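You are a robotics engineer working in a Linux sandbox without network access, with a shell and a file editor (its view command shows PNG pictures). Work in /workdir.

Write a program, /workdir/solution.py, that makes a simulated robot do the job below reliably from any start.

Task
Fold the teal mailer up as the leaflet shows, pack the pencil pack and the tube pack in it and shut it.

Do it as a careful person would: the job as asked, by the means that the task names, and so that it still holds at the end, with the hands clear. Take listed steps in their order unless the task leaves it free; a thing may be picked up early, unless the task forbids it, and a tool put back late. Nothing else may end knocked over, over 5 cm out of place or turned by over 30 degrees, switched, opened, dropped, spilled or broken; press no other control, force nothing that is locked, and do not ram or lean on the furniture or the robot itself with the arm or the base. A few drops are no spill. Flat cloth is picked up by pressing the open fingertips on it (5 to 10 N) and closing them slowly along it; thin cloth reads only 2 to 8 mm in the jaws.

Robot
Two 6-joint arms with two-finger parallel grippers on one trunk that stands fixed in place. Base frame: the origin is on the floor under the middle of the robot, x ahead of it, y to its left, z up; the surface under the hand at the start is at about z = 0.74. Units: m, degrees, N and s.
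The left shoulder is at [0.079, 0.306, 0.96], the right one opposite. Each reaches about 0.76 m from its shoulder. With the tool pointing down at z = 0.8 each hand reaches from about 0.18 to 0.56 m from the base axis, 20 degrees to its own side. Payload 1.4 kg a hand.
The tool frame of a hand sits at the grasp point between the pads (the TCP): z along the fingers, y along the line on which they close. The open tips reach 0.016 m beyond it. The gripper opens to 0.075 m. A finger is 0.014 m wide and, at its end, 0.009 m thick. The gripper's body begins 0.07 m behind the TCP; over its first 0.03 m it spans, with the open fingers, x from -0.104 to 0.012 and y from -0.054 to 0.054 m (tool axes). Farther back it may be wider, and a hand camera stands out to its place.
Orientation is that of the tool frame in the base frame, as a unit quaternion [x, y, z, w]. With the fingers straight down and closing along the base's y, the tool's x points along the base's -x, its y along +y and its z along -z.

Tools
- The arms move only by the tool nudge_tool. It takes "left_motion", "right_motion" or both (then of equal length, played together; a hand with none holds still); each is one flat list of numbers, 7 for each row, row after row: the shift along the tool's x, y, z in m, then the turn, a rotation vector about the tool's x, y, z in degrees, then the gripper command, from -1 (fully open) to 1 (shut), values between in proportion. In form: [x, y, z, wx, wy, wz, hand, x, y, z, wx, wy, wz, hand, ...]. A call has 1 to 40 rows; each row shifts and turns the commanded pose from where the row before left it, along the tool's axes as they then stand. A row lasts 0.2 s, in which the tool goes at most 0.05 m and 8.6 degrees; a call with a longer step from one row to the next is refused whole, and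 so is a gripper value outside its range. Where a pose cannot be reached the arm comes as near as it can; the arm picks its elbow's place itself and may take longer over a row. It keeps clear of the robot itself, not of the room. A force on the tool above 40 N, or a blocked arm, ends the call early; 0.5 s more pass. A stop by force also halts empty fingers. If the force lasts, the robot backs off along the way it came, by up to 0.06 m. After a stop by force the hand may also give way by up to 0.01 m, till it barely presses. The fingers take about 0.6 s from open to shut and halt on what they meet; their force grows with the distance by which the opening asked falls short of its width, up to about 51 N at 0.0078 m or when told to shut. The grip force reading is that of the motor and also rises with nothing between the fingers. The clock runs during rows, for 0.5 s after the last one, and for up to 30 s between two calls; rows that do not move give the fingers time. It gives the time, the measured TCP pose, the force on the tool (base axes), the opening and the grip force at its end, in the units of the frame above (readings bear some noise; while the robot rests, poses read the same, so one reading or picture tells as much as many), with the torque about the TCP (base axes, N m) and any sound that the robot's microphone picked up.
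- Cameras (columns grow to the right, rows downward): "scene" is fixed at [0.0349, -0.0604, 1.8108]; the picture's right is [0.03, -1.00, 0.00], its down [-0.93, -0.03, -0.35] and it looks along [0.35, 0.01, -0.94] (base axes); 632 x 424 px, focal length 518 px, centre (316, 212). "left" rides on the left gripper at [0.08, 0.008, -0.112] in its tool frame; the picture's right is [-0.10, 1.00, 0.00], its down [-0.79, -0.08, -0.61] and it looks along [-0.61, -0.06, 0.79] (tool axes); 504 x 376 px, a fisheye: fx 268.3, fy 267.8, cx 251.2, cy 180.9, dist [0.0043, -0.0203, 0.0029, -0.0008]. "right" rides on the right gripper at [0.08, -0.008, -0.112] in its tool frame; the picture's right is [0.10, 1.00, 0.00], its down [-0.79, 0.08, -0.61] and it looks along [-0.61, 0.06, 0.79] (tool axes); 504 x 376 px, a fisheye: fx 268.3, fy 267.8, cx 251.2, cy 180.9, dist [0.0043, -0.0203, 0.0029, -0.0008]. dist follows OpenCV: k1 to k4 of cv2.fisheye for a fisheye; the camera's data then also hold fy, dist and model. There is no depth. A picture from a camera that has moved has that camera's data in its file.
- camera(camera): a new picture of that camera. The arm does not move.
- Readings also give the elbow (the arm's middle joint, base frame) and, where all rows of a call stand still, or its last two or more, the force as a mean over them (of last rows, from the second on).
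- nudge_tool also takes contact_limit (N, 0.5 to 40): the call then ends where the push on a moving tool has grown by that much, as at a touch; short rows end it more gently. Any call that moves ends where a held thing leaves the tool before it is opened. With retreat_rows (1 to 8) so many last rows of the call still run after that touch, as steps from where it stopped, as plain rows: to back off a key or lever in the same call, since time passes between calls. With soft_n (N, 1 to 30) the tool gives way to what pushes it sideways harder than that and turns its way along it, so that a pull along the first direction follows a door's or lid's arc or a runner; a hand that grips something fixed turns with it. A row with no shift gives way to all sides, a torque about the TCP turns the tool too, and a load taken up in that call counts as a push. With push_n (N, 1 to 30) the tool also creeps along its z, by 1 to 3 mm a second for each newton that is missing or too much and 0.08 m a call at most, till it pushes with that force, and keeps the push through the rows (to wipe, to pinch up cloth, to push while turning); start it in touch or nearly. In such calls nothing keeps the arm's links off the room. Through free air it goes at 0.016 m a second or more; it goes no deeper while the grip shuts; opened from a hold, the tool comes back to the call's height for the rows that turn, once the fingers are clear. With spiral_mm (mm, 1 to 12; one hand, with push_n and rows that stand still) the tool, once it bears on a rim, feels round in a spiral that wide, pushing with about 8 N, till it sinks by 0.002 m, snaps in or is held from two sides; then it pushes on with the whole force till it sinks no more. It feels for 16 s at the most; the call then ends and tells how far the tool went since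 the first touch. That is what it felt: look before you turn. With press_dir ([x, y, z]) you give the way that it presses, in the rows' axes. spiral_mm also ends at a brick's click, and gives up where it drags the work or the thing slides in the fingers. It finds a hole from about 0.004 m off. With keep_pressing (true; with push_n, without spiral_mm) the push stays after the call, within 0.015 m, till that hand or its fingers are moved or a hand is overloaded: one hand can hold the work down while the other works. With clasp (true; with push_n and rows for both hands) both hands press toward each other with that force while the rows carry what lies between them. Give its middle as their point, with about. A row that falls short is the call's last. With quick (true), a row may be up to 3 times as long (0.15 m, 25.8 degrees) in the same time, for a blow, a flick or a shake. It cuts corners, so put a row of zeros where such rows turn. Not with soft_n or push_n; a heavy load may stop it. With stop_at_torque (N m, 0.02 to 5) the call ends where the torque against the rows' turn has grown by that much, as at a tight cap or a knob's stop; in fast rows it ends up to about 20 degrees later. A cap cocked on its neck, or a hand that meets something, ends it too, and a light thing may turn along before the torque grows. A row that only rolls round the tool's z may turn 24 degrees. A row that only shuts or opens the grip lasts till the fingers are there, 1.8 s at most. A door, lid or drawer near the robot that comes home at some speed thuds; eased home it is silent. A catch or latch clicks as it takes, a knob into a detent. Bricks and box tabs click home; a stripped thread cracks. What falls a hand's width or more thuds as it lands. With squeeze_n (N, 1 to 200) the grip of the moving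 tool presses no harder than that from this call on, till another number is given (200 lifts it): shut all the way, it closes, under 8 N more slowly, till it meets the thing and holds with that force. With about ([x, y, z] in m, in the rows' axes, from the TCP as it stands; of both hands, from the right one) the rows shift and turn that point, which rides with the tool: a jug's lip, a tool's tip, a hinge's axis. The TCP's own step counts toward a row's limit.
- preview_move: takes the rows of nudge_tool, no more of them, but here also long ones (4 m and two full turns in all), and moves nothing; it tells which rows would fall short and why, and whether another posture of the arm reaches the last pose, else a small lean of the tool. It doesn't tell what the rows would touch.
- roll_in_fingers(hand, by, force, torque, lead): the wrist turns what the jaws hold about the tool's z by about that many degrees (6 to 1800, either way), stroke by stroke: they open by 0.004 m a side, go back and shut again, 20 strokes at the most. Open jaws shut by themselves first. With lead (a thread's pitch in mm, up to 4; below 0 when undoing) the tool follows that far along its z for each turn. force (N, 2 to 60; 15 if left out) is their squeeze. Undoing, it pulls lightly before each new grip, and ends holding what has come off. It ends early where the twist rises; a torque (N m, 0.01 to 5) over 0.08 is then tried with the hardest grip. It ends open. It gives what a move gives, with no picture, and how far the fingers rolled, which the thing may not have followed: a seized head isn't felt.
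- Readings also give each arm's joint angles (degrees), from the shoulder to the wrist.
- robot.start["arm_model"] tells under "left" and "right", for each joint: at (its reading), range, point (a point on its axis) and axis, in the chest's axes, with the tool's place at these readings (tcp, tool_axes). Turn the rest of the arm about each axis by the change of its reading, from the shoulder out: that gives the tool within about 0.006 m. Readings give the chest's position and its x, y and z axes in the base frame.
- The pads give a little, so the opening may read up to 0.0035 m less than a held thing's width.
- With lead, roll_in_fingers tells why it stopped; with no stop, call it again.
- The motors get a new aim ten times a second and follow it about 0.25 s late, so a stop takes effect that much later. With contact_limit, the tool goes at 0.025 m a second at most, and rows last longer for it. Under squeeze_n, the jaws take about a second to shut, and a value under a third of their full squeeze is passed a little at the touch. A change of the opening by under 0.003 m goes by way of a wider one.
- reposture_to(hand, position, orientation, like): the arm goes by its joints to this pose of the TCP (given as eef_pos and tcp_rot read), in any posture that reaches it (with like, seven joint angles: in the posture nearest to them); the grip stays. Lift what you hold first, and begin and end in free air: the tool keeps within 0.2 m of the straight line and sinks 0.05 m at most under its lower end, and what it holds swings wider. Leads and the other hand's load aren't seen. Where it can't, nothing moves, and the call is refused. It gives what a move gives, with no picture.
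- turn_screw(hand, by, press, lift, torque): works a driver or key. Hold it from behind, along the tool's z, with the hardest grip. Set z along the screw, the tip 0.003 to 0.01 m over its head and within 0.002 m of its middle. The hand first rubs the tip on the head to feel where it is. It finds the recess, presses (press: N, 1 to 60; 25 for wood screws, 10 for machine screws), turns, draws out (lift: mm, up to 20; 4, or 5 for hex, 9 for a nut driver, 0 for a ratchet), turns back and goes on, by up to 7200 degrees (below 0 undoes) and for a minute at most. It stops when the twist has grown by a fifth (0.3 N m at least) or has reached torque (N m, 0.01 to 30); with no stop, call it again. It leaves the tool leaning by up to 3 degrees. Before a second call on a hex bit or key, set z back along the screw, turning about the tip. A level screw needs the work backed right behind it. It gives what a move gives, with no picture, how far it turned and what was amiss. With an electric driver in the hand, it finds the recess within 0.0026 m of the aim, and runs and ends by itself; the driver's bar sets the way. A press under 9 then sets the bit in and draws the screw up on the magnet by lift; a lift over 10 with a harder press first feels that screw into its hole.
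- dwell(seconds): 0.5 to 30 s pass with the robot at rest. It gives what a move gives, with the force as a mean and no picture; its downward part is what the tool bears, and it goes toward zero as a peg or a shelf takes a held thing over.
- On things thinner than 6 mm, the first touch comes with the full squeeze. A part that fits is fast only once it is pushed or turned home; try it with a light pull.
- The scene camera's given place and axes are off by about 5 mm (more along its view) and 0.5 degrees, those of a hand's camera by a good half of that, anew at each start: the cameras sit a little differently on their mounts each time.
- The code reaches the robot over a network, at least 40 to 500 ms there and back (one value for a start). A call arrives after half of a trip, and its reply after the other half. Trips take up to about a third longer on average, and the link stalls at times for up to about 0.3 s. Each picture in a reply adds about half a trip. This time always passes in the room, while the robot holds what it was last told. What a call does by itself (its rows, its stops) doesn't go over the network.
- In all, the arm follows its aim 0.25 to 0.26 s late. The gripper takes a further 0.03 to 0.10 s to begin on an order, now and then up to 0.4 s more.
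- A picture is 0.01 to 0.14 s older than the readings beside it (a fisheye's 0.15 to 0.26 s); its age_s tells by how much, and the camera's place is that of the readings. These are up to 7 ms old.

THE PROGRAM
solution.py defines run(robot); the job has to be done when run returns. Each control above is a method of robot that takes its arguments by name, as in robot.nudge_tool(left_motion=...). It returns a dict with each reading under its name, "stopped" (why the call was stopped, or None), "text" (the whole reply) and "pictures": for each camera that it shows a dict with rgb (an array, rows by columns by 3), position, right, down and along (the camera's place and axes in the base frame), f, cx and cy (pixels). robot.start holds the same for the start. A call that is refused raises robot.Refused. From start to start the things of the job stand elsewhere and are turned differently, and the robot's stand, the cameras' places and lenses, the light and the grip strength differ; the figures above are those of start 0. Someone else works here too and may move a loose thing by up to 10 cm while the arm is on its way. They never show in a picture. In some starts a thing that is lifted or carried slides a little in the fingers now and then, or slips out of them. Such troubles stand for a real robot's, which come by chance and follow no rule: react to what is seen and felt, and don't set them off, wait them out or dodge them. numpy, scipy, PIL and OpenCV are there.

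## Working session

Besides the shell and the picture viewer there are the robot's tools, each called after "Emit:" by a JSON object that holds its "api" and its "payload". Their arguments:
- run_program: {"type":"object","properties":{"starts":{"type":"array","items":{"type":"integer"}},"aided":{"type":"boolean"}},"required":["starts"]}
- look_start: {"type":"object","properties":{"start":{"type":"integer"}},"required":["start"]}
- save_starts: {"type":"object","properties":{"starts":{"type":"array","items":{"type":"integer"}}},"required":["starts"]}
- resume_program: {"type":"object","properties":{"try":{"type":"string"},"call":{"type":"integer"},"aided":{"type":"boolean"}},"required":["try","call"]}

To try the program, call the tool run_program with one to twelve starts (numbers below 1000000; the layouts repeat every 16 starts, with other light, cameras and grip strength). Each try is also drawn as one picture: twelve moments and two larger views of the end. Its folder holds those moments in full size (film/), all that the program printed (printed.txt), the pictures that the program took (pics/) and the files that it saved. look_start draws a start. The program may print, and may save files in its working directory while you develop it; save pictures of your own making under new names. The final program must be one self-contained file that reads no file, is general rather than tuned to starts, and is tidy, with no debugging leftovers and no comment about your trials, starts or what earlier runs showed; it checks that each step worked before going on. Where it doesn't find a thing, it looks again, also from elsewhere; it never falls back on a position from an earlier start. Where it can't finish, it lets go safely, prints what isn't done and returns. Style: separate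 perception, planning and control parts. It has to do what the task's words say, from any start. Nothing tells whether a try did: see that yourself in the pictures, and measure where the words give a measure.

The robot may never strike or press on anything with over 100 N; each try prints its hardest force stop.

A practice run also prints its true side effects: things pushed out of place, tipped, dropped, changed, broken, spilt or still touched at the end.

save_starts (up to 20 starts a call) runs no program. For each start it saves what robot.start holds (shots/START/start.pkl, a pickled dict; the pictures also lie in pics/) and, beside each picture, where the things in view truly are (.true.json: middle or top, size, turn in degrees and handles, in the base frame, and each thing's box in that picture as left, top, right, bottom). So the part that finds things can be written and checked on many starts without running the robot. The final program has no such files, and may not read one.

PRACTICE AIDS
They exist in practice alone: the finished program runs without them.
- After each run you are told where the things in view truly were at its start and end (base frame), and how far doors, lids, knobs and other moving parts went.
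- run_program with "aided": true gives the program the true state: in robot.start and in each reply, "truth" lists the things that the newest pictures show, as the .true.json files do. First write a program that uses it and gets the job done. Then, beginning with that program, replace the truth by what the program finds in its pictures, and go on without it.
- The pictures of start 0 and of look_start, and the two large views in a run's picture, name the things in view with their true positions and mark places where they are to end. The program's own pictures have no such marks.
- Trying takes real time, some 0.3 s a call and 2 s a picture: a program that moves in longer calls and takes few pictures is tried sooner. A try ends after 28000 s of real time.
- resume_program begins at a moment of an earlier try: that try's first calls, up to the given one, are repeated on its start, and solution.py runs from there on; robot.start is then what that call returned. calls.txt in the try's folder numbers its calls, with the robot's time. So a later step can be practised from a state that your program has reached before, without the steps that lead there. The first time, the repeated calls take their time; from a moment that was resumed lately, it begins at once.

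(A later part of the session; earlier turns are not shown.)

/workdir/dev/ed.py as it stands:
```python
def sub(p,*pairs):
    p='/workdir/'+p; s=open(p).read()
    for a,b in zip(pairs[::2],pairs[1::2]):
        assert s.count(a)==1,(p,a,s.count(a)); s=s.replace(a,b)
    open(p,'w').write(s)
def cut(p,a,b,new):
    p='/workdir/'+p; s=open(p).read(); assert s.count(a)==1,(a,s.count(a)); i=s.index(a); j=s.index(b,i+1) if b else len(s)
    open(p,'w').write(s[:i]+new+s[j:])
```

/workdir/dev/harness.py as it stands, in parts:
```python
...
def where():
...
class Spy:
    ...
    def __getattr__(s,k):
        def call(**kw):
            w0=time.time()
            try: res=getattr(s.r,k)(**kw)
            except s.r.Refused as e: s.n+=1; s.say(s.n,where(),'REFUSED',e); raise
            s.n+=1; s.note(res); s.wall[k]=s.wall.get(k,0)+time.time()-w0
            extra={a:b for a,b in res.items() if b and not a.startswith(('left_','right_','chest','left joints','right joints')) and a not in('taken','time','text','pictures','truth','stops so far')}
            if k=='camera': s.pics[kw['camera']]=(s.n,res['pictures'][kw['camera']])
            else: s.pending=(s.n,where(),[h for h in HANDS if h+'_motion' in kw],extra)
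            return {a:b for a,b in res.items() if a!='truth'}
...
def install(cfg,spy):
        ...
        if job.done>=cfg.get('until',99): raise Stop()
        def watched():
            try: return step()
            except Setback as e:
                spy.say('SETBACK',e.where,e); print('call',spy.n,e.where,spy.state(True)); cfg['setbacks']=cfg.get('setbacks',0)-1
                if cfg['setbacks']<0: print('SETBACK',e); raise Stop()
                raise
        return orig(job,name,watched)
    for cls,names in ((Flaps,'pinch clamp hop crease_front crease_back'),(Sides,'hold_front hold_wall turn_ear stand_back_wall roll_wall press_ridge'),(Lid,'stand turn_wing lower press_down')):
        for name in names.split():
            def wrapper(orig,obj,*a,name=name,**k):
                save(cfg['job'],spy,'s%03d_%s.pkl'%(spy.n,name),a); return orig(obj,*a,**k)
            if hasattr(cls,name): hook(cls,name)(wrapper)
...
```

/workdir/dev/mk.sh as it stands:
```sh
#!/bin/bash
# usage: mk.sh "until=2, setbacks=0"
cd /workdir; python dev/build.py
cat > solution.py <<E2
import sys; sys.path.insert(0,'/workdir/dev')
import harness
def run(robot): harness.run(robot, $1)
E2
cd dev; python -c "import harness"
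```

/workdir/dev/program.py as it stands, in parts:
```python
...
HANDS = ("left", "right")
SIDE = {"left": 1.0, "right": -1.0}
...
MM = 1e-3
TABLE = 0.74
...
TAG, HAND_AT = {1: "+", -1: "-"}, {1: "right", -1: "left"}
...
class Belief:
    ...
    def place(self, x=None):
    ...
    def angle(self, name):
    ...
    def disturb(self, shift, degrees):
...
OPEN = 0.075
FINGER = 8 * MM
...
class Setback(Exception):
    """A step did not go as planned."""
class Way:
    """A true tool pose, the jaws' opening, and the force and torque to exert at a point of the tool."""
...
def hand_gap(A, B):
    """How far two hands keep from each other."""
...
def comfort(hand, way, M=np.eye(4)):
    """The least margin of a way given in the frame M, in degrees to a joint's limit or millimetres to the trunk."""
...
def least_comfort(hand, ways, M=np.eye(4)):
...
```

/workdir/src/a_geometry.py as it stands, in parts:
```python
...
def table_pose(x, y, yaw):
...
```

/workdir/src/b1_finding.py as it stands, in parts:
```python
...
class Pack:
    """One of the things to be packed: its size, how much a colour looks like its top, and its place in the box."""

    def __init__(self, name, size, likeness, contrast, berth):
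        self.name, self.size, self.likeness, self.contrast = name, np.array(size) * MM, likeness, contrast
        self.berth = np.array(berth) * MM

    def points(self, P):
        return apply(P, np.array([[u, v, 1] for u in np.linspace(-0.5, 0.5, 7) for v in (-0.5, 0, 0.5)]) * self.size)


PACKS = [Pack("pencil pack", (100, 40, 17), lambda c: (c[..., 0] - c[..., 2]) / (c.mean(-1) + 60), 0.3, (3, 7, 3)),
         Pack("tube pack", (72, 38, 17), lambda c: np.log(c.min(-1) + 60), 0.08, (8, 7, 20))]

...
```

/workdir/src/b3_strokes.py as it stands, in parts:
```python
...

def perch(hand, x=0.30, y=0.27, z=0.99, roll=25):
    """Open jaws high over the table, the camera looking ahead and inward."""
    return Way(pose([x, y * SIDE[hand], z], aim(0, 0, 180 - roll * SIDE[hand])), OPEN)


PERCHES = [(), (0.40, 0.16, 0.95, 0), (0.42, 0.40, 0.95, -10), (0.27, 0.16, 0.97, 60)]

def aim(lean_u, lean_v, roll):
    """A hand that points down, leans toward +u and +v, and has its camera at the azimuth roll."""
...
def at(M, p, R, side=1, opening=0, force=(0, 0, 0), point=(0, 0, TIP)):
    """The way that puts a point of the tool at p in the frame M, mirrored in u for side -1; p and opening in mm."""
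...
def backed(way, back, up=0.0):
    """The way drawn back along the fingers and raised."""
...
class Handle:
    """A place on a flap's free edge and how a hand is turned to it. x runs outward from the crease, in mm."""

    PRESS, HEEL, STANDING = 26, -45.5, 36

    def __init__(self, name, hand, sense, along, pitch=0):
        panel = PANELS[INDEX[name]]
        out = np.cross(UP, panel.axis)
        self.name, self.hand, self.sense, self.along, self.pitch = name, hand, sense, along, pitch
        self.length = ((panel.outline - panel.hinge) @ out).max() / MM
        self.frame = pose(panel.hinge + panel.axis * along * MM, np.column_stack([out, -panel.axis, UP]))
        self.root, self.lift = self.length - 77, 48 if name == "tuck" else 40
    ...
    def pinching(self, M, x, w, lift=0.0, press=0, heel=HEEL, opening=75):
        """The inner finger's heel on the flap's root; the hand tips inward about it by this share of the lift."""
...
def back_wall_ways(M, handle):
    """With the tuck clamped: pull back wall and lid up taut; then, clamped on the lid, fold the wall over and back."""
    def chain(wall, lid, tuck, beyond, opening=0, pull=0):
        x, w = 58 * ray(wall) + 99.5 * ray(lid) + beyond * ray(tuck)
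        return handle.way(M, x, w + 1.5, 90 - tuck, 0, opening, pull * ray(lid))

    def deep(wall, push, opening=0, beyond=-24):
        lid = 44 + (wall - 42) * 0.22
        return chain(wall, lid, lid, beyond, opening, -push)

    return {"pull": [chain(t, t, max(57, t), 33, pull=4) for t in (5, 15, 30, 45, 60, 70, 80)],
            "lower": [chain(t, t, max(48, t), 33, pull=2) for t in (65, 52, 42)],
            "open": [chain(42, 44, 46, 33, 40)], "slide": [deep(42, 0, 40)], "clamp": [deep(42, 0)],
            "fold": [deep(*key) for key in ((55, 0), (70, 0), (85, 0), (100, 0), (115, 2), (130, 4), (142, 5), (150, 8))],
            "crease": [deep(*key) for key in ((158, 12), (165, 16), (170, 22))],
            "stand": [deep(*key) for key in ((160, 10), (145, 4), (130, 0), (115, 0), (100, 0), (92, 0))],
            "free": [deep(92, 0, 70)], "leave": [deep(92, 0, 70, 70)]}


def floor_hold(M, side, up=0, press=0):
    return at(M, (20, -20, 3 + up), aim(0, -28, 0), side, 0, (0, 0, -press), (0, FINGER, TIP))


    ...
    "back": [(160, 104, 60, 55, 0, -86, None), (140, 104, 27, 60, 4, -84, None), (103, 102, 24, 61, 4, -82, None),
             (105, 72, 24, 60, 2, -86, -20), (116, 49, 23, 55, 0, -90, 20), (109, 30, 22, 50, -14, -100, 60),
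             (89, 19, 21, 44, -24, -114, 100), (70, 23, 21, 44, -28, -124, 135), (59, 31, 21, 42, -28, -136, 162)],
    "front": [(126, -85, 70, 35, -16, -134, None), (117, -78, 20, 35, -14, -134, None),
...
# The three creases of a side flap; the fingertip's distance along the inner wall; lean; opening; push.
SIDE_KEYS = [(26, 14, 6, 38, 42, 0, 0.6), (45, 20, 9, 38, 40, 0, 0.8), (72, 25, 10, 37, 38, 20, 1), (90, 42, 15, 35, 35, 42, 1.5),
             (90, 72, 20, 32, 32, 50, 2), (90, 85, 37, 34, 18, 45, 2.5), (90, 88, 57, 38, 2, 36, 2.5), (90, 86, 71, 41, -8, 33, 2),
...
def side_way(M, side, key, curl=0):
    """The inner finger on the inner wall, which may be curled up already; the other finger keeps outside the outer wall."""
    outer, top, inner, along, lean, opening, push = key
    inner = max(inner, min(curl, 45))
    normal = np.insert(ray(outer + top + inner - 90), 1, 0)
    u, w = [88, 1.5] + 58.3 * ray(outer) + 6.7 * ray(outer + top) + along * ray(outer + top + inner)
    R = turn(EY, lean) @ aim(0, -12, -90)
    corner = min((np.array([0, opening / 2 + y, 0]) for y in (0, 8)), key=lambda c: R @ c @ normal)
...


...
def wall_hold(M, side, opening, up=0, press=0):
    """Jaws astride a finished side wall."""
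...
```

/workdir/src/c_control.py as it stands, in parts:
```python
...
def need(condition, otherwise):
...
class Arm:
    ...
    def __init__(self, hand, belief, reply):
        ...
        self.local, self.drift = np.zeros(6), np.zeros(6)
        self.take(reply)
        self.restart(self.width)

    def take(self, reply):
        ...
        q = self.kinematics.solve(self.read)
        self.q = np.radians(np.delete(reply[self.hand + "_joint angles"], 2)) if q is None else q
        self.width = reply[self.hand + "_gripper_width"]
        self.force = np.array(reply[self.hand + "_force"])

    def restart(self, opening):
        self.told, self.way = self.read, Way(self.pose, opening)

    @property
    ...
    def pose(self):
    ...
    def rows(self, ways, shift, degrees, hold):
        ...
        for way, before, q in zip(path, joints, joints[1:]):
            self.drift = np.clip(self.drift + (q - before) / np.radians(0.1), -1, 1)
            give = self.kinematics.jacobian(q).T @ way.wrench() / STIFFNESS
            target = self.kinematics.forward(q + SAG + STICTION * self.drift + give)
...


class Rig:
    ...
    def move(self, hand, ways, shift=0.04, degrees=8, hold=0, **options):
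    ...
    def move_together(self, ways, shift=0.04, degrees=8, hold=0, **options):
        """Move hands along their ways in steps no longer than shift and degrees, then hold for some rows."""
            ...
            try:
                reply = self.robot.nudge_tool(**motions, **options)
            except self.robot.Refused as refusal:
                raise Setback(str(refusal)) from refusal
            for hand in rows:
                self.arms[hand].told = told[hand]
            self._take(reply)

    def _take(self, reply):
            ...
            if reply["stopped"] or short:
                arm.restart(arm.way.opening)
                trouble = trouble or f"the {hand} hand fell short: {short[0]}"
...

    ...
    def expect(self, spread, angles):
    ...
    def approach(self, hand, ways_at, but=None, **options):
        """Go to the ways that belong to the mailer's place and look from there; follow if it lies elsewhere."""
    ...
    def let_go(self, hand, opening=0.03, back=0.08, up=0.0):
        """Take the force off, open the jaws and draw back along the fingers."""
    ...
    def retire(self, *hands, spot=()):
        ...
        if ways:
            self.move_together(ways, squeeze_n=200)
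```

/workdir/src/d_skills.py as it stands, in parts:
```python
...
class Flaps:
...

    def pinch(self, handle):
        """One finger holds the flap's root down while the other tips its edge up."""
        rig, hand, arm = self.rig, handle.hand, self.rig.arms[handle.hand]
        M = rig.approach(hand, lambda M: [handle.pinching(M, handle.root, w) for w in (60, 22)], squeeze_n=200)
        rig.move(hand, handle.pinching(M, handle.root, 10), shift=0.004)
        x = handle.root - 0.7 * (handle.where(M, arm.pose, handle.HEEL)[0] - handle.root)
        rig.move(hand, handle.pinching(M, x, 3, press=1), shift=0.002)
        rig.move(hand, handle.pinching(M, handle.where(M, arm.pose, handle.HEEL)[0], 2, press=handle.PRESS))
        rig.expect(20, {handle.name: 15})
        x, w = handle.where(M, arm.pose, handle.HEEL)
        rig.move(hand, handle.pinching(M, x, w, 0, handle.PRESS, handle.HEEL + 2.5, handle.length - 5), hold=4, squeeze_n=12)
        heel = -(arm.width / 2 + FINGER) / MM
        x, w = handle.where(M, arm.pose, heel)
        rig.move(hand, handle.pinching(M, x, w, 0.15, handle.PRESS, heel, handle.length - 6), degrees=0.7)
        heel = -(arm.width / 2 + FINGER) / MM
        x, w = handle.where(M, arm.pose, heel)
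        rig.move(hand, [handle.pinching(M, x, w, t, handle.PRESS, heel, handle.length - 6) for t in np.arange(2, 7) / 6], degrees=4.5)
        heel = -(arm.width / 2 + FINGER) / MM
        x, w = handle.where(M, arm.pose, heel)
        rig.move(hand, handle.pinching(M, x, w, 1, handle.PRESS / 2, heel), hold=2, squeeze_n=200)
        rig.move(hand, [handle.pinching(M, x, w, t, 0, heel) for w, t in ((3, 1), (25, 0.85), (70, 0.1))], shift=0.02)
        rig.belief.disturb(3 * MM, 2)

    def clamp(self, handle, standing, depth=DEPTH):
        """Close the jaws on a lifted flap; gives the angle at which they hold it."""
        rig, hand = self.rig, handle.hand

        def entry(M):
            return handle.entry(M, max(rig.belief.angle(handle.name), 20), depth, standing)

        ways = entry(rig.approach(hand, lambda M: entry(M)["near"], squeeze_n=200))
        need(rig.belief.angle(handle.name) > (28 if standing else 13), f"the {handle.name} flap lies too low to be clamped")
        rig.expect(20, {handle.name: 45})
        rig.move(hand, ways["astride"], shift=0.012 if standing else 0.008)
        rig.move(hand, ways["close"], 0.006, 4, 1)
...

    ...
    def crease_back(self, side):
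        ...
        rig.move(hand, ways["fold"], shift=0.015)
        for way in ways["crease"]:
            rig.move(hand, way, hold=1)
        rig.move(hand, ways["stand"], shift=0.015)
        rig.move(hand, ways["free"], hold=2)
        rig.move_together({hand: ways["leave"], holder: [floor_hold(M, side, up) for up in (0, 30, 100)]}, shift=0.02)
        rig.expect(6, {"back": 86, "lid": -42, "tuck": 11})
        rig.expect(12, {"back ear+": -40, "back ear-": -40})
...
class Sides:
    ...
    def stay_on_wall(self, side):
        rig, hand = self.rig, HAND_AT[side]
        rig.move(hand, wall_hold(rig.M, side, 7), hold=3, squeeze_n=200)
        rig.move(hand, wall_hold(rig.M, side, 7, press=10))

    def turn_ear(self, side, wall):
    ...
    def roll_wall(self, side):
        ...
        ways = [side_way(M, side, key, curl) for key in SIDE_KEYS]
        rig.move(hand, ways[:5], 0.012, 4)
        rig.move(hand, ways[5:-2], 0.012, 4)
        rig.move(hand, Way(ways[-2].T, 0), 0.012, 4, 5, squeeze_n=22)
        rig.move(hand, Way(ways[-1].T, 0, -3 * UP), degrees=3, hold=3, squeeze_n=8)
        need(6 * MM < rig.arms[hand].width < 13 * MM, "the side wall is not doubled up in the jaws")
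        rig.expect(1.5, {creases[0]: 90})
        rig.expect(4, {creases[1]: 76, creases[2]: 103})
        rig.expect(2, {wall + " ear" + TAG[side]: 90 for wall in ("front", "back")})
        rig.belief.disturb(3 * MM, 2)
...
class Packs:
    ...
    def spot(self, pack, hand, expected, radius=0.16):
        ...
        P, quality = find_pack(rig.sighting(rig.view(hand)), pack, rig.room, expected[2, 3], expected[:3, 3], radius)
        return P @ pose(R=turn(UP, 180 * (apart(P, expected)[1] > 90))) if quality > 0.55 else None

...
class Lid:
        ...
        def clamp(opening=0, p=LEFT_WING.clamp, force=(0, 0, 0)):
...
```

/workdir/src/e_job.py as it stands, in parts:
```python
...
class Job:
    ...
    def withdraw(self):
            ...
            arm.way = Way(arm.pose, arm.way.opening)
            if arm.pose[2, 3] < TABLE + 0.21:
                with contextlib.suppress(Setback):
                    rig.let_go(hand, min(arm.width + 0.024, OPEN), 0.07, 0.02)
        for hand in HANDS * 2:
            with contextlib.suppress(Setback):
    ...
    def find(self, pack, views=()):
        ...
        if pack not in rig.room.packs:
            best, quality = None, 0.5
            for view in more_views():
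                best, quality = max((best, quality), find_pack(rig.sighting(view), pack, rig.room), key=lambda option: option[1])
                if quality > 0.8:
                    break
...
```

```bash
cd /workdir; python - <<'E'
import sys; sys.path.insert(0,'dev')
from ed import *
# packs
sub('src/b1_finding.py','''how much a colour looks like its top, and its place in the box."""

    def __init__(self, name, size, likeness, contrast, berth):
        self.name, self.size, self.likeness, self.contrast = name, np.array(size) * MM, likeness, contrast
        self.berth = np.array(berth) * MM''','''how its top looks, how clear it must be, and its place in the box."""

    def __init__(self, name, size, likeness, contrast, clear, berth):
        self.name, self.size, self.likeness, self.contrast = name, np.array(size) * MM, likeness, contrast
        self.clear, self.berth = clear, np.array(berth) * MM''',
"0.3, (3, 7, 3))","0.3, 0.45, (3, 7, 3))","0.08, (8, 7, 20))","0.08, 0.68, (8, 7, 20))")
sub('src/d_skills.py',"if quality > 0.55 else None","if quality > pack.clear else None")
sub('src/e_job.py',"best, quality = None, 0.5","best, quality = None, pack.clear","if quality > 0.8:","if quality > pack.clear + 0.16:")
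sub('src/b3_strokes.py','''z=0.99, roll=25):''','''z=0.99, roll=25, lean=0):''',"aim(0, 0, 180 - roll * SIDE[hand])","aim(lean, 0, 180 - roll * SIDE[hand])",
"PERCHES = [(), (0.40, 0.16, 0.95, 0), ","PERCHES = [(), (0.40, 0.16, 0.95, 0), (0.27, 0.24, 0.94, 0, 20), ")
# control
sub('src/c_control.py','''        self.take(reply)
        self.restart(self.width)
''','''        self.take(reply)
        self.told, self.way, self.astray = self.read, Way(self.pose, self.width), False
''','''    def restart(self, opening):
        self.told, self.way = self.read, Way(self.pose, opening)
''','''    def restart(self):
        """After a stop the command lies only roughly where the arm is."""
        self.told, self.way, self.astray = self.read, Way(self.pose, self.way.opening), True
''','arm.restart(arm.way.opening)','arm.restart()',
'''            self.drift = np.clip(self.drift + (q - before) / np.radians(0.1), -1, 1)
''','''            reversal = np.radians(1.5 if np.linalg.norm(way.force) > 15 else 0.1)
            self.drift = np.clip(self.drift + (q - before) / reversal, -1, 1)
''','''        self.width = reply[self.hand + "_gripper_width"]
''','''        self.width, self.posture = reply[self.hand + "_gripper_width"], reply[self.hand + "_joint angles"]
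''',
'''            self.move_together(ways, squeeze_n=200)''','''            self.move_together(ways, squeeze_n=200)
        for hand in goals:
            if self.arms[hand].astray:
                self._anchor(self.arms[hand])

    def _anchor(self, arm):
        """Name the commanded pose outright, so that the rows that follow count from a known place."""
        position, orientation = arm.told[:3, 3].tolist(), Rotation.from_matrix(arm.told[:3, :3]).as_quat().tolist()
        self._take(self._call(self.robot.reposture_to, hand=arm.hand, position=position, orientation=orientation, like=list(arm.posture)))
        arm.astray = False

    def _call(self, control, **arguments):
        try:
            return control(**arguments)
        except self.robot.Refused as refusal:
            raise Setback(str(refusal)) from refusal''',
'''            try:
                reply = self.robot.nudge_tool(**motions, **options)
            except self.robot.Refused as refusal:
                raise Setback(str(refusal)) from refusal
''','''            reply = self._call(self.robot.nudge_tool, **motions, **options)
''')
sub('src/e_job.py','''            if arm.pose[2, 3] < TABLE + 0.21:
                with contextlib.suppress(Setback):
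                    rig.let_go(hand, min(arm.width + 0.024, OPEN), 0.07, 0.02)
''','''            opening = min(arm.width + (0.05 if 6 * MM < arm.width < 30 * MM else 0.024), OPEN)
            for _ in range(2 * (arm.pose[2, 3] < TABLE + 0.21)):
                with contextlib.suppress(Setback):
                    rig.let_go(hand, opening, 0.07, 0.02)
                    break
''')
# pinch
cut('src/d_skills.py','    def pinch(self, handle):','    def clamp(self','''    def pinch(self, handle):
        """Lift a flat flap, and again if its edge slips off the finger."""
        for _ in range(3):
            M = self.rig.approach(handle.hand, lambda M: [handle.pinching(M, handle.root, w) for w in (60, 22)], squeeze_n=200)
            if self.rig.belief.angle(handle.name) > 15 or self.tip_up(handle, M):
                return

    def tip_up(self, handle, M):
        """One finger holds the flap's root down while the other tips its edge up; tells whether the edge stayed on it."""
        rig, hand, arm, press = self.rig, handle.hand, self.rig.arms[handle.hand], handle.PRESS
        rig.move(hand, handle.pinching(M, handle.root, 10), shift=0.004)
        x = handle.root - 0.7 * (handle.where(M, arm.pose, handle.HEEL)[0] - handle.root)
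        rig.move(hand, handle.pinching(M, x, 3, press=1), shift=0.002)
        x = handle.where(M, arm.pose, handle.HEEL)[0]
        rig.move(hand, handle.pinching(M, x, 1, press=press))
        flex = handle.where(M, arm.pose, handle.HEEL) - (x, 1)

        def on_heel(*keys):
            heel = -(arm.width / 2 + FINGER) / MM
            x, w = handle.where(M, arm.pose, heel) - flex
            return [handle.pinching(M, x, w + up, lift, share * press, heel, opening) for lift, share, opening, up in keys]

        rig.expect(20, {handle.name: 12})
        rig.move(hand, handle.pinching(M, x, 1, 0, press, handle.HEEL + 2.5, handle.length - 2), hold=4, squeeze_n=11)
        rig.move(hand, on_heel((0.2, 1, handle.length - 4, 0)), degrees=0.9)
        rig.move(hand, on_heel(*((t, 1.06 - 0.3 * t, handle.length - 6, 0) for t in np.arange(2, 7) / 6)), degrees=3.2, squeeze_n=15)
        held = arm.width > (handle.length - 4) * MM
        ways = on_heel((1, 0.4, 75, 0), (1, 0, 75, 2), (0.85, 0, 75, 24), (0.1, 0, 75, 69))
        rig.move(hand, ways[0], hold=2, squeeze_n=200)
        rig.move(hand, ways[1:], shift=0.02)
        rig.belief.disturb(3 * MM, 2)
        return held

''')
sub('src/b3_strokes.py',"PRESS, HEEL, STANDING = 26,","PRESS, HEEL, STANDING = 25,",
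"lid = 44 + (wall - 42) * 0.22","lid = max(44 + (wall - 42) * 0.22, wall - 86)",
'''(142, 5), (150, 8))],
            "crease": [deep(*key) for key in ((158, 12), (165, 16), (170, 22))],
            "stand": [deep(*key) for key in ((160, 10), (145, 4),''','''(142, 5), (150, 8), (158, 12))],
            "crease": [deep(*key) for key in ((165, 17), (171, 22), (175, 27))],
            "stand": [deep(*key) for key in ((168, 15), (158, 8), (145, 4),''',
'''(105, 72, 24, 60, 2, -86, -20), (116, 49, 23, 55, 0, -90, 20), (109, 30, 22, 50, -14, -100, 60),
             (89, 19, 21, 44, -24, -114, 100), (70, 23, 21, 44, -28, -124, 135), (59, 31, 21, 42, -28, -136, 162)],''',
'''(105, 72, 24, 60, 2, -86, -20), (116, 49, 23, 55, 0, -90, 20), (109, 30, 21, 50, -14, -100, 60),
             (89, 19, 18, 44, -24, -114, 100), (70, 23, 16, 44, -28, -124, 135), (58, 34, 14, 42, -28, -136, 164)],''')
cut('src/b3_strokes.py','SIDE_KEYS = [','    normal = np.insert','''SIDE_KEYS = [(26, 14, 6, 36, 42, 0, 0.6), (45, 16, 8, 27, 40, 0, 0.8), (72, 18, 9, 20, 38, 20, 1.2), (90, 30, 14, 18, 36, 36, 2.5),
             (90, 55, 18, 21, 34, 42, 3), (90, 75, 22, 27, 30, 46, 2.7), (90, 85, 37, 33, 18, 45, 2.5), (90, 88, 57, 38, 2, 36, 2.5),
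             (90, 86, 71, 41, -8, 33, 2), (90, 80, 100, 42, -8, 15.5, 0), (90, 85, 95, 42, 0, 9.7, 0)]


def side_way(M, side, key, curl=0):
    """The inner finger on the inner wall, which may be curled up already; the other finger keeps outside the outer wall."""
    outer, top, inner, along, lean, opening, push = key
    inner = max(inner, min(curl * (1.2 + push / 4), 48))
''')
sub('src/d_skills.py','''        for way in ways["crease"]:
            rig.move(hand, way, hold=1)
''','''        rig.move(holder, [floor_hold(M, side, 0), backed(floor_hold(M, side, 30), 0.09)], shift=0.02)
        for way in ways["crease"]:
            rig.move(hand, way, hold=1)
''','''        rig.move_together({hand: ways["leave"], holder: [floor_hold(M, side, up) for up in (0, 30, 100)]}, shift=0.02)
''','''        rig.move(hand, ways["leave"], shift=0.02)
''','''        rig.move(hand, ways[:5], 0.012, 4)
        rig.move(hand, ways[5:-2], 0.012, 4)
''','''        rig.move(hand, ways[:4], 0.012, 4)
        rig.move(hand, ways[4:6], 0.008, 4)
        rig.move(hand, ways[6:-2], 0.012, 4)
''','''        need(6 * MM < rig.arms[hand].width < 13 * MM, "the side wall is not doubled up in the jaws")
''','''        need(6 * MM < rig.arms[hand].width < 13 * MM, "the side wall is not doubled up in the jaws")
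        rig.move(hand, wall_hold(M, side, 8.2), hold=3, squeeze_n=200)
        rig.move(hand, wall_hold(M, side, 8.2, -10, 14), shift=0.003, hold=1)
''','''        rig.move(hand, wall_hold(rig.M, side, 7), hold=3, squeeze_n=200)
        rig.move(hand, wall_hold(rig.M, side, 7, press=10))
''','''        rig.move(hand, wall_hold(rig.M, side, 7.5, -6), hold=3, squeeze_n=200)
        rig.move(hand, wall_hold(rig.M, side, 7.5, -6, 10))
''')
sub('dev/harness.py',"not in('taken','time','text','pictures','truth','stops so far')","not in('taken','time','text','pictures','truth') and not a.startswith(('stops so','head pan'))","'pinch clamp hop","'pinch tip_up clamp hop")
E
grep -n "stops so far" dev/harness.py | cut -c1-80; grep -n "astray\|restart" src/*.py | cut -c1-120; bash dev/mk.sh "setbacks=4"; cd dev; python - <<'E'
from harness import *
for h in HANDS: print([round(comfort(h,perch(h,*s))) for s in PERCHES])
for side in (1,-1):
  for x in (.36,.38):
    M=table_pose(x,-.03*side,-90-90*side); hd=Handle('back',HAND_AT[side],side,0,-10); w=back_wall_ways(M,hd)
    print({k:round(least_comfort(hd.hand,v)) for k,v in w.items()}, round(comfort(HAND_AT[-side],backed(floor_hold(M,side,30),.09))), [round(hand_gap(a.T,b.T)*1e3) for a,b in ((w['fold'][-1],floor_hold(M,side)),(w['crease'][-1],backed(floor_hold(M,side,30),.09)))])
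E
```

```text
src/c_control.py:19:        self.told, self.way, self.astray = self.read, Way(self.pose, self.width), False
src/c_control.py:28:    def restart(self):
src/c_control.py:30:        self.told, self.way, self.astray = self.read, Way(self.pose, self.way.opening), True
src/c_control.py:109:                arm.restart()
src/c_control.py:177:            if self.arms[hand].astray:
src/c_control.py:184:        arm.astray = False
2294 lines
[10, 11, 6, 9, 15]
[10, 11, 6, 9, 15]
{'pull': 32, 'lower': 43, 'open': 43, 'slide': 42, 'clamp': 42, 'fold': 46, 'crease': 42, 'stand': 49, 'free': 53, 'leave': 39} 53 [-4, -37]
{'pull': 31, 'lower': 42, 'open': 43, 'slide': 42, 'clamp': 42, 'fold': 46, 'crease': 40, 'stand': 47, 'free': 57, 'leave': 39} 50 [-4, -37]
{'pull': 32, 'lower': 43, 'open': 43, 'slide': 42, 'clamp': 42, 'fold': 46, 'crease': 42, 'stand': 49, 'free': 53, 'leave': 39} 53 [-4, -37]
{'pull': 31, 'lower': 42, 'open': 43, 'slide': 42, 'clamp': 42, 'fold': 46, 'crease': 40, 'stand': 47, 'free': 57, 'leave': 39} 50 [-4, -37]
```

```bash
cd /workdir; python - <<'E'
import sys; sys.path.insert(0,'dev')
from ed import *
sub('src/b3_strokes.py','''def floor_hold(M, side, up=0, press=0):
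    return at(M, (20, -20, 3 + up),''','''def floor_hold(M, side, up=0, press=0, out=0):
    return at(M, (20, -20 - out, 3 + up),''')
sub('src/d_skills.py',"[floor_hold(M, side, 0), backed(floor_hold(M, side, 30), 0.09)]","[floor_hold(M, side, up, 0, out) for up, out in ((0, 0), (47, 22), (72, 42), (110, 115))]")
E
bash dev/mk.sh "setbacks=4"; cd dev; python - <<'E'
from harness import *
for side in (1,):
  for x in (.36,):
    M=table_pose(x,-.03*side,-90-90*side); hd=Handle('back',HAND_AT[side],side,0,-10); w=back_wall_ways(M,hd)
    hs=[floor_hold(M, side, up, 0, out) for up, out in ((0, 0), (47, 22), (72, 42), (110, 115))]
    print([round(comfort(HAND_AT[-side],h)) for h in hs], [round(hand_gap(w['fold'][-1].T,b.T)*1e3) for b in hs],round(hand_gap(w['crease'][-1].T,hs[-1].T)*1e3))
E
```

```text
2294 lines
[66, 65, 61, 50] [-4, 11, 24, 94] 35
```

Emit:
{"api": "run_program", "payload": {"starts": [1,2,3,4,5,7,11,14], "aided": true}}

```text
start 1: the program ran to its end; ended at 685 s after 295 calls; force stops 0; side effects: mailer right side is still touched; mailer right inner is still touched; mailer left side is still touched; mailer left inner is still touched; picture: runs/076_start1/film.png
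truly, at the start (base frame, m): teal mailer middle [0.432, 0.087, 0.741], turned -90.0 degrees; pencil pack middle [0.622, 0.324, 0.748], turned 5.0 degrees; teal mailer inside top [0.436, 0.087, 0.743], turned -90.0 degrees; tube pack middle [0.609, -0.161, 0.748], turned 160.0 degrees; teal mailer left front ear middle [0.352, 0.194, 0.741], turned to -0.0 degrees (shut 90.0, open 0.0); teal mailer left inner wall middle [0.431, 0.268, 0.741], turned to -0.0 degrees (shut 90.0, open 0.0); teal mailer left wall top middle [0.431, 0.237, 0.741], turned to -0.0 degrees (shut 90.0, open 0.0); teal mailer left outer wall middle [0.431, 0.204, 0.741], turned to -0.0 degrees (shut 90.0, open 0.0); teal mailer front wall middle [0.352, 0.087, 0.741], turned to 0.0 degrees (shut 90.0, open 0.0); teal mailer left back ear middle [0.51, 0.195, 0.741], turned to 0.0 degrees (shut 90.0, open 0.0); teal mailer back wall middle [0.512, 0.087, 0.741], turned to -0.0 degrees (shut 90.0, open 0.0); teal mailer left lid wing middle [0.591, 0.186, 0.741], turned to 0.0 degrees (shut 90.0, open 0.0); teal mailer right front ear middle [0.353, -0.021, 0.741], turned to -0.0 degrees (shut 90.0, open 0.0); teal mailer right outer wall middle [0.432, -0.031, 0.741], turned to -0.0 degrees (shut 90.0, open 0.0); teal mailer lid middle [0.591, 0.088, 0.741], turned to -0.0 degrees (shut 90.0, open 0.0); teal mailer right back ear middle [0.511, -0.02, 0.741], turned to 0.0 degrees (shut 90.0, open 0.0)
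truly, at the end (base frame, m): teal mailer middle [0.419, 0.004, 0.741], turned -90.0 degrees; pencil pack middle [0.408, 0.457, 0.748], turned 0.0 degrees; teal mailer inside top [0.423, 0.004, 0.743], turned -90.0 degrees; tube pack middle [0.421, -0.358, 0.748], turned 180.0 degrees; teal mailer right inner wall middle [0.42, -0.078, 0.771], turned to 87.2 degrees (shut 90.0, open 0.0); teal mailer right outer wall middle [0.42, -0.085, 0.771], turned to 89.6 degrees (shut 90.0, open 0.0); teal mailer right front ear middle [0.391, -0.082, 0.769], turned to 89.5 degrees (shut 90.0, open 0.0); teal mailer left inner wall middle [0.419, 0.069, 0.793], turned to 118.6 degrees (shut 90.0, open 0.0); teal mailer left wall top middle [0.419, 0.093, 0.803], turned to 1.1 degrees (shut 90.0, open 0.0); teal mailer right wall top middle [0.42, -0.082, 0.799], turned to 93.3 degrees (shut 90.0, open 0.0); teal mailer left front ear middle [0.387, 0.077, 0.769], turned to 119.4 degrees (shut 90.0, open 0.0); teal mailer left outer wall middle [0.419, 0.093, 0.771], turned to 88.6 degrees (shut 90.0, open 0.0); teal mailer left back ear middle [0.447, 0.089, 0.769], turned to 89.4 degrees (shut 90.0, open 0.0); teal mailer front wall middle [0.368, 0.003, 0.77], turned to 91.3 degrees (shut 90.0, open 0.0); teal mailer back wall middle [0.47, 0.004, 0.771], turned to 91.3 degrees (shut 90.0, open 0.0); teal mailer left lid wing middle [0.504, 0.102, 0.835], turned to 0.3 degrees (shut 90.0, open 0.0)
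truly, parts that move: teal mailer left front ear turns from 90 (shut) to 0 (open) degrees: -0 at the start, -9.7 to 164.8 on the way, 119.4 at the end; teal mailer left inner wall turns from 90 (shut) to 0 (open) degrees: -0 at the start, -0 to 120.9 on the way, 118.6 at the end; teal mailer left wall top turns from 90 (shut) to 0 (open) degrees: -0 at the start, -2.6 to 12.8 on the way, 1.1 at the end; teal mailer left outer wall turns from 90 (shut) to 0 (open) degrees: -0 at the start, -0.7 to 91.2 on the way, 88.6 at the end; teal mailer front wall turns from 90 (shut) to 0 (open) degrees: 0 at the start, 0 to 142.6 on the way, 91.3 at the end; teal mailer left back ear turns from 90 (shut) to 0 (open) degrees: 0 at the start, -78.8 to 157.8 on the way, 89.4 at the end; teal mailer back wall turns from 90 (shut) to 0 (open) degrees: -0 at the start, -0.1 to 163.6 on the way, 91.3 at the end; teal mailer left lid wing turns from 90 (shut) to 0 (open) degrees: 0 at the start, 0 to 0.5 on the way, 0.3 at the end
call 207 roll_wall:17<side_wall [409 2 -88] back=91 be+=90 be-=117 front=90 fe+=90 fe-=90 in+=90 in-=120 lid=-42* out+=90 out-=90 top+=91 top-=2 tuck=11* pen[408 457 748 0 0] tub[421 -358 748 180 0]
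Setback while trying to fold the second side wall: the side wall is not doubled up in the jaws
call 229 roll_wall:17<side_wall [414 5 -90] back=90 be+=89 be-=90 front=91 fe+=90 fe-=118 in+=89 in-=120 lid=-48* out+=90 out-=90 top+=91 top-=2 tuck=12* pen[408 457 748 0 0] tub[421 -358 748 180 0]
Setback while trying to fold the second side wall: the side wall is not doubled up in the jaws
call 251 roll_wall:17<side_wall [416 3 -90] back=91 be+=90 be-=118 front=91 fe+=90 fe-=90 in+=88 in-=119 lid=-47* out+=90 out-=90 top+=92 top-=2 tuck=12* pen[408 457 748 0 0] tub[421 -358 748 180 0]
Setback while trying to fold the second side wall: the side wall is not doubled up in the jaws
call 273 roll_wall:17<side_wall [417 3 -89] back=91 be+=90 be-=89 front=91 fe+=90 fe-=120 in+=88 in-=119 lid=-47* out+=90 out-=88 top+=93 tuck=12* pen[408 457 748 0 0] tub[421 -358 748 180 0]
Setback while trying to fold the second side wall: the side wall is not doubled up in the jaws
call 295 roll_wall:17<side_wall [419 4 -90] back=91 be+=90 be-=89 front=91 fe+=90 fe-=120 in+=87 in-=119 lid=-47* out+=90 out-=89 top+=93 tuck=12* pen[408 457 748 0 0] tub[421 -358 748 180 0]
SETBACK the side wall is not doubled up in the jaws
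END 0@0 1@4 2@84 3@129 4@180 n 295 t685 wall1577 [419 4 -90] back=91 be+=90 be-=89 front=91 fe+=90 fe-=120 in+=87 in-=119 lid=-47* out+=90 out-=89 top+=93 tuck=12* pen[408 457 748 0 0] tub[421 -358 748 180 0]

start 2: the program ran to its end; ended at 683 s after 266 calls; force stops 0; side effects: mailer is still touched; mailer front is still touched; mailer right front ear is still touched; mailer left front ear is still touched; mailer right inner is still touched; picture: runs/076_start2/film.png
truly, at the start (base frame, m): teal mailer middle [0.414, -0.002, 0.741], turned 67.0 degrees; pencil pack middle [0.414, 0.299, 0.748], turned 69.0 degrees; teal mailer inside top [0.411, -0.001, 0.743], turned 67.0 degrees; tube pack middle [0.459, -0.219, 0.748], turned 69.0 degrees; teal mailer right lid wing middle [0.304, 0.149, 0.741], turned to 0.0 degrees (shut 90.0, open 0.0); teal mailer right back ear middle [0.383, 0.127, 0.741], turned to 0.0 degrees (shut 90.0, open 0.0); teal mailer right wall top middle [0.472, 0.136, 0.741], turned to -0.0 degrees (shut 90.0, open 0.0); teal mailer right inner wall middle [0.484, 0.165, 0.741], turned to -0.0 degrees (shut 90.0, open 0.0); teal mailer right outer wall middle [0.459, 0.106, 0.741], turned to -0.0 degrees (shut 90.0, open 0.0); teal mailer lid middle [0.267, 0.059, 0.741], turned to -0.0 degrees (shut 90.0, open 0.0); teal mailer back wall middle [0.34, 0.028, 0.741], turned to -0.0 degrees (shut 90.0, open 0.0); teal mailer tuck flap middle [0.198, 0.087, 0.741], turned to -0.0 degrees (shut 90.0, open 0.0); teal mailer right front ear middle [0.529, 0.066, 0.741], turned to -0.0 degrees (shut 90.0, open 0.0); teal mailer left lid wing middle [0.229, -0.032, 0.741], turned to 0.0 degrees (shut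 90.0, open 0.0); teal mailer front wall middle [0.489, -0.033, 0.741], turned to 0.0 degrees (shut 90.0, open 0.0); teal mailer left back ear middle [0.3, -0.071, 0.741], turned to 0.0 degrees (shut 90.0, open 0.0)
truly, at the end (base frame, m): teal mailer middle [0.378, -0.002, 0.742], turned -88.0 degrees; pencil pack middle [0.412, 0.463, 0.748], turned 0.0 degrees; teal mailer inside top [0.382, -0.002, 0.743], turned -88.0 degrees; tube pack middle [0.41, -0.36, 0.748], turned -1.0 degrees; teal mailer right front ear middle [0.352, -0.089, 0.769], turned to 86.1 degrees (shut 90.0, open 0.0); teal mailer right outer wall middle [0.382, -0.119, 0.747], turned to 9.8 degrees (shut 90.0, open 0.0); teal mailer right inner wall middle [0.383, -0.124, 0.753], turned to 140.4 degrees (shut 90.0, open 0.0); teal mailer left front ear middle [0.323, 0.104, 0.769], turned to -1.1 degrees (shut 90.0, open 0.0); teal mailer right back ear middle [0.411, -0.088, 0.77], turned to 83.9 degrees (shut 90.0, open 0.0); teal mailer right wall top middle [0.383, -0.15, 0.754], turned to 37.5 degrees (shut 90.0, open 0.0); teal mailer front wall middle [0.327, -0.003, 0.77], turned to 89.9 degrees (shut 90.0, open 0.0); teal mailer left outer wall middle [0.374, 0.116, 0.742], turned to 0.9 degrees (shut 90.0, open 0.0); teal mailer left wall top middle [0.373, 0.148, 0.742], turned to 1.2 degrees (shut 90.0, open 0.0); teal mailer back wall middle [0.43, 0.0, 0.771], turned to 89.0 degrees (shut 90.0, open 0.0); teal mailer left back ear middle [0.442, 0.102, 0.769], turned to -40.6 degrees (shut 90.0, open 0.0); teal mailer right lid wing middle [0.469, -0.097, 0.836], turned to 0.3 degrees (shut 90.0, open 0.0)
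truly, parts that move: teal mailer right lid wing turns from 90 (shut) to 0 (open) degrees: 0 at the start, 0 to 0.5 on the way, 0.3 at the end; teal mailer right back ear turns from 90 (shut) to 0 (open) degrees: 0 at the start, -78.8 to 156.3 on the way, 83.9 at the end; teal mailer right wall top turns from 90 (shut) to 0 (open) degrees: -0 at the start, -1 to 47.6 on the way, 37.5 at the end; teal mailer right inner wall turns from 90 (shut) to 0 (open) degrees: -0 at the start, -0 to 140.4 on the way, 140.4 at the end; teal mailer right outer wall turns from 90 (shut) to 0 (open) degrees: -0 at the start, -0.2 to 89.9 on the way, 9.8 at the end; teal mailer lid turns from 90 (shut) to 0 (open) degrees: -0 at the start, -78.9 to 5.8 on the way, -42.2 at the end; teal mailer back wall turns from 90 (shut) to 0 (open) degrees: -0 at the start, -0.1 to 163.4 on the way, 89 at the end; teal mailer tuck flap turns from 90 (shut) to 0 (open) degrees: -0 at the start, -0.2 to 62 on the way, 11.6 at the end
call 61 tip_up:18<pinch [338 -80 38] front=23 in+=26 pen[412 463 748 0 0] tub[410 -360 748 -1 0]
Setback while trying to stand the front wall: stopped in row 14 (right hand): the held thing left the tool; the commanded pose is now the measured one
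call 180 roll_wall:17<side_wall [394 -1 -90] back=92 be+=120 be-=-41* front=91 fe+=89 in+=118 lid=-41 out+=90 top+=3 tuck=11* pen[412 463 748 0 0] tub[410 -360 748 -1 0]
Setback while trying to fold the first side wall: the side wall is not doubled up in the jaws
call 202 roll_wall:17<side_wall [386 4 -88] back=91 be+=85 be-=-41 front=90 fe+=106 in+=126 lid=-42* out+=12 top+=37 tuck=12* pen[412 463 748 0 0] tub[410 -360 748 -1 0]
Setback while trying to fold the first side wall: the side wall is not doubled up in the jaws
call 234 roll_wall:17<side_wall [381 3 -88] back=90 be+=86 be-=-41 front=90 fe+=88 in+=134 lid=-42* out+=15 top+=39 tuck=12* pen[412 463 748 0 0] tub[410 -360 748 -1 0]
Setback while trying to fold the first side wall: the side wall is not doubled up in the jaws
call 266 roll_wall:17<side_wall [378 -2 -88] back=89 be+=84 be-=-41 front=90 fe+=86 in+=140 lid=-42* out+=10 top+=38 tuck=12* pen[412 463 748 0 0] tub[410 -360 748 -1 0]
SETBACK the side wall is not doubled up in the jaws
END 0@0 1@4 2@89 3@134 n 266 t683 wall1574 [378 -2 -88] back=89 be+=84 be-=-41 front=90 fe+=86 in+=140 lid=-42* out+=10 top+=38 tuck=12* pen[412 463 748 0 0] tub[410 -360 748 -1 0]

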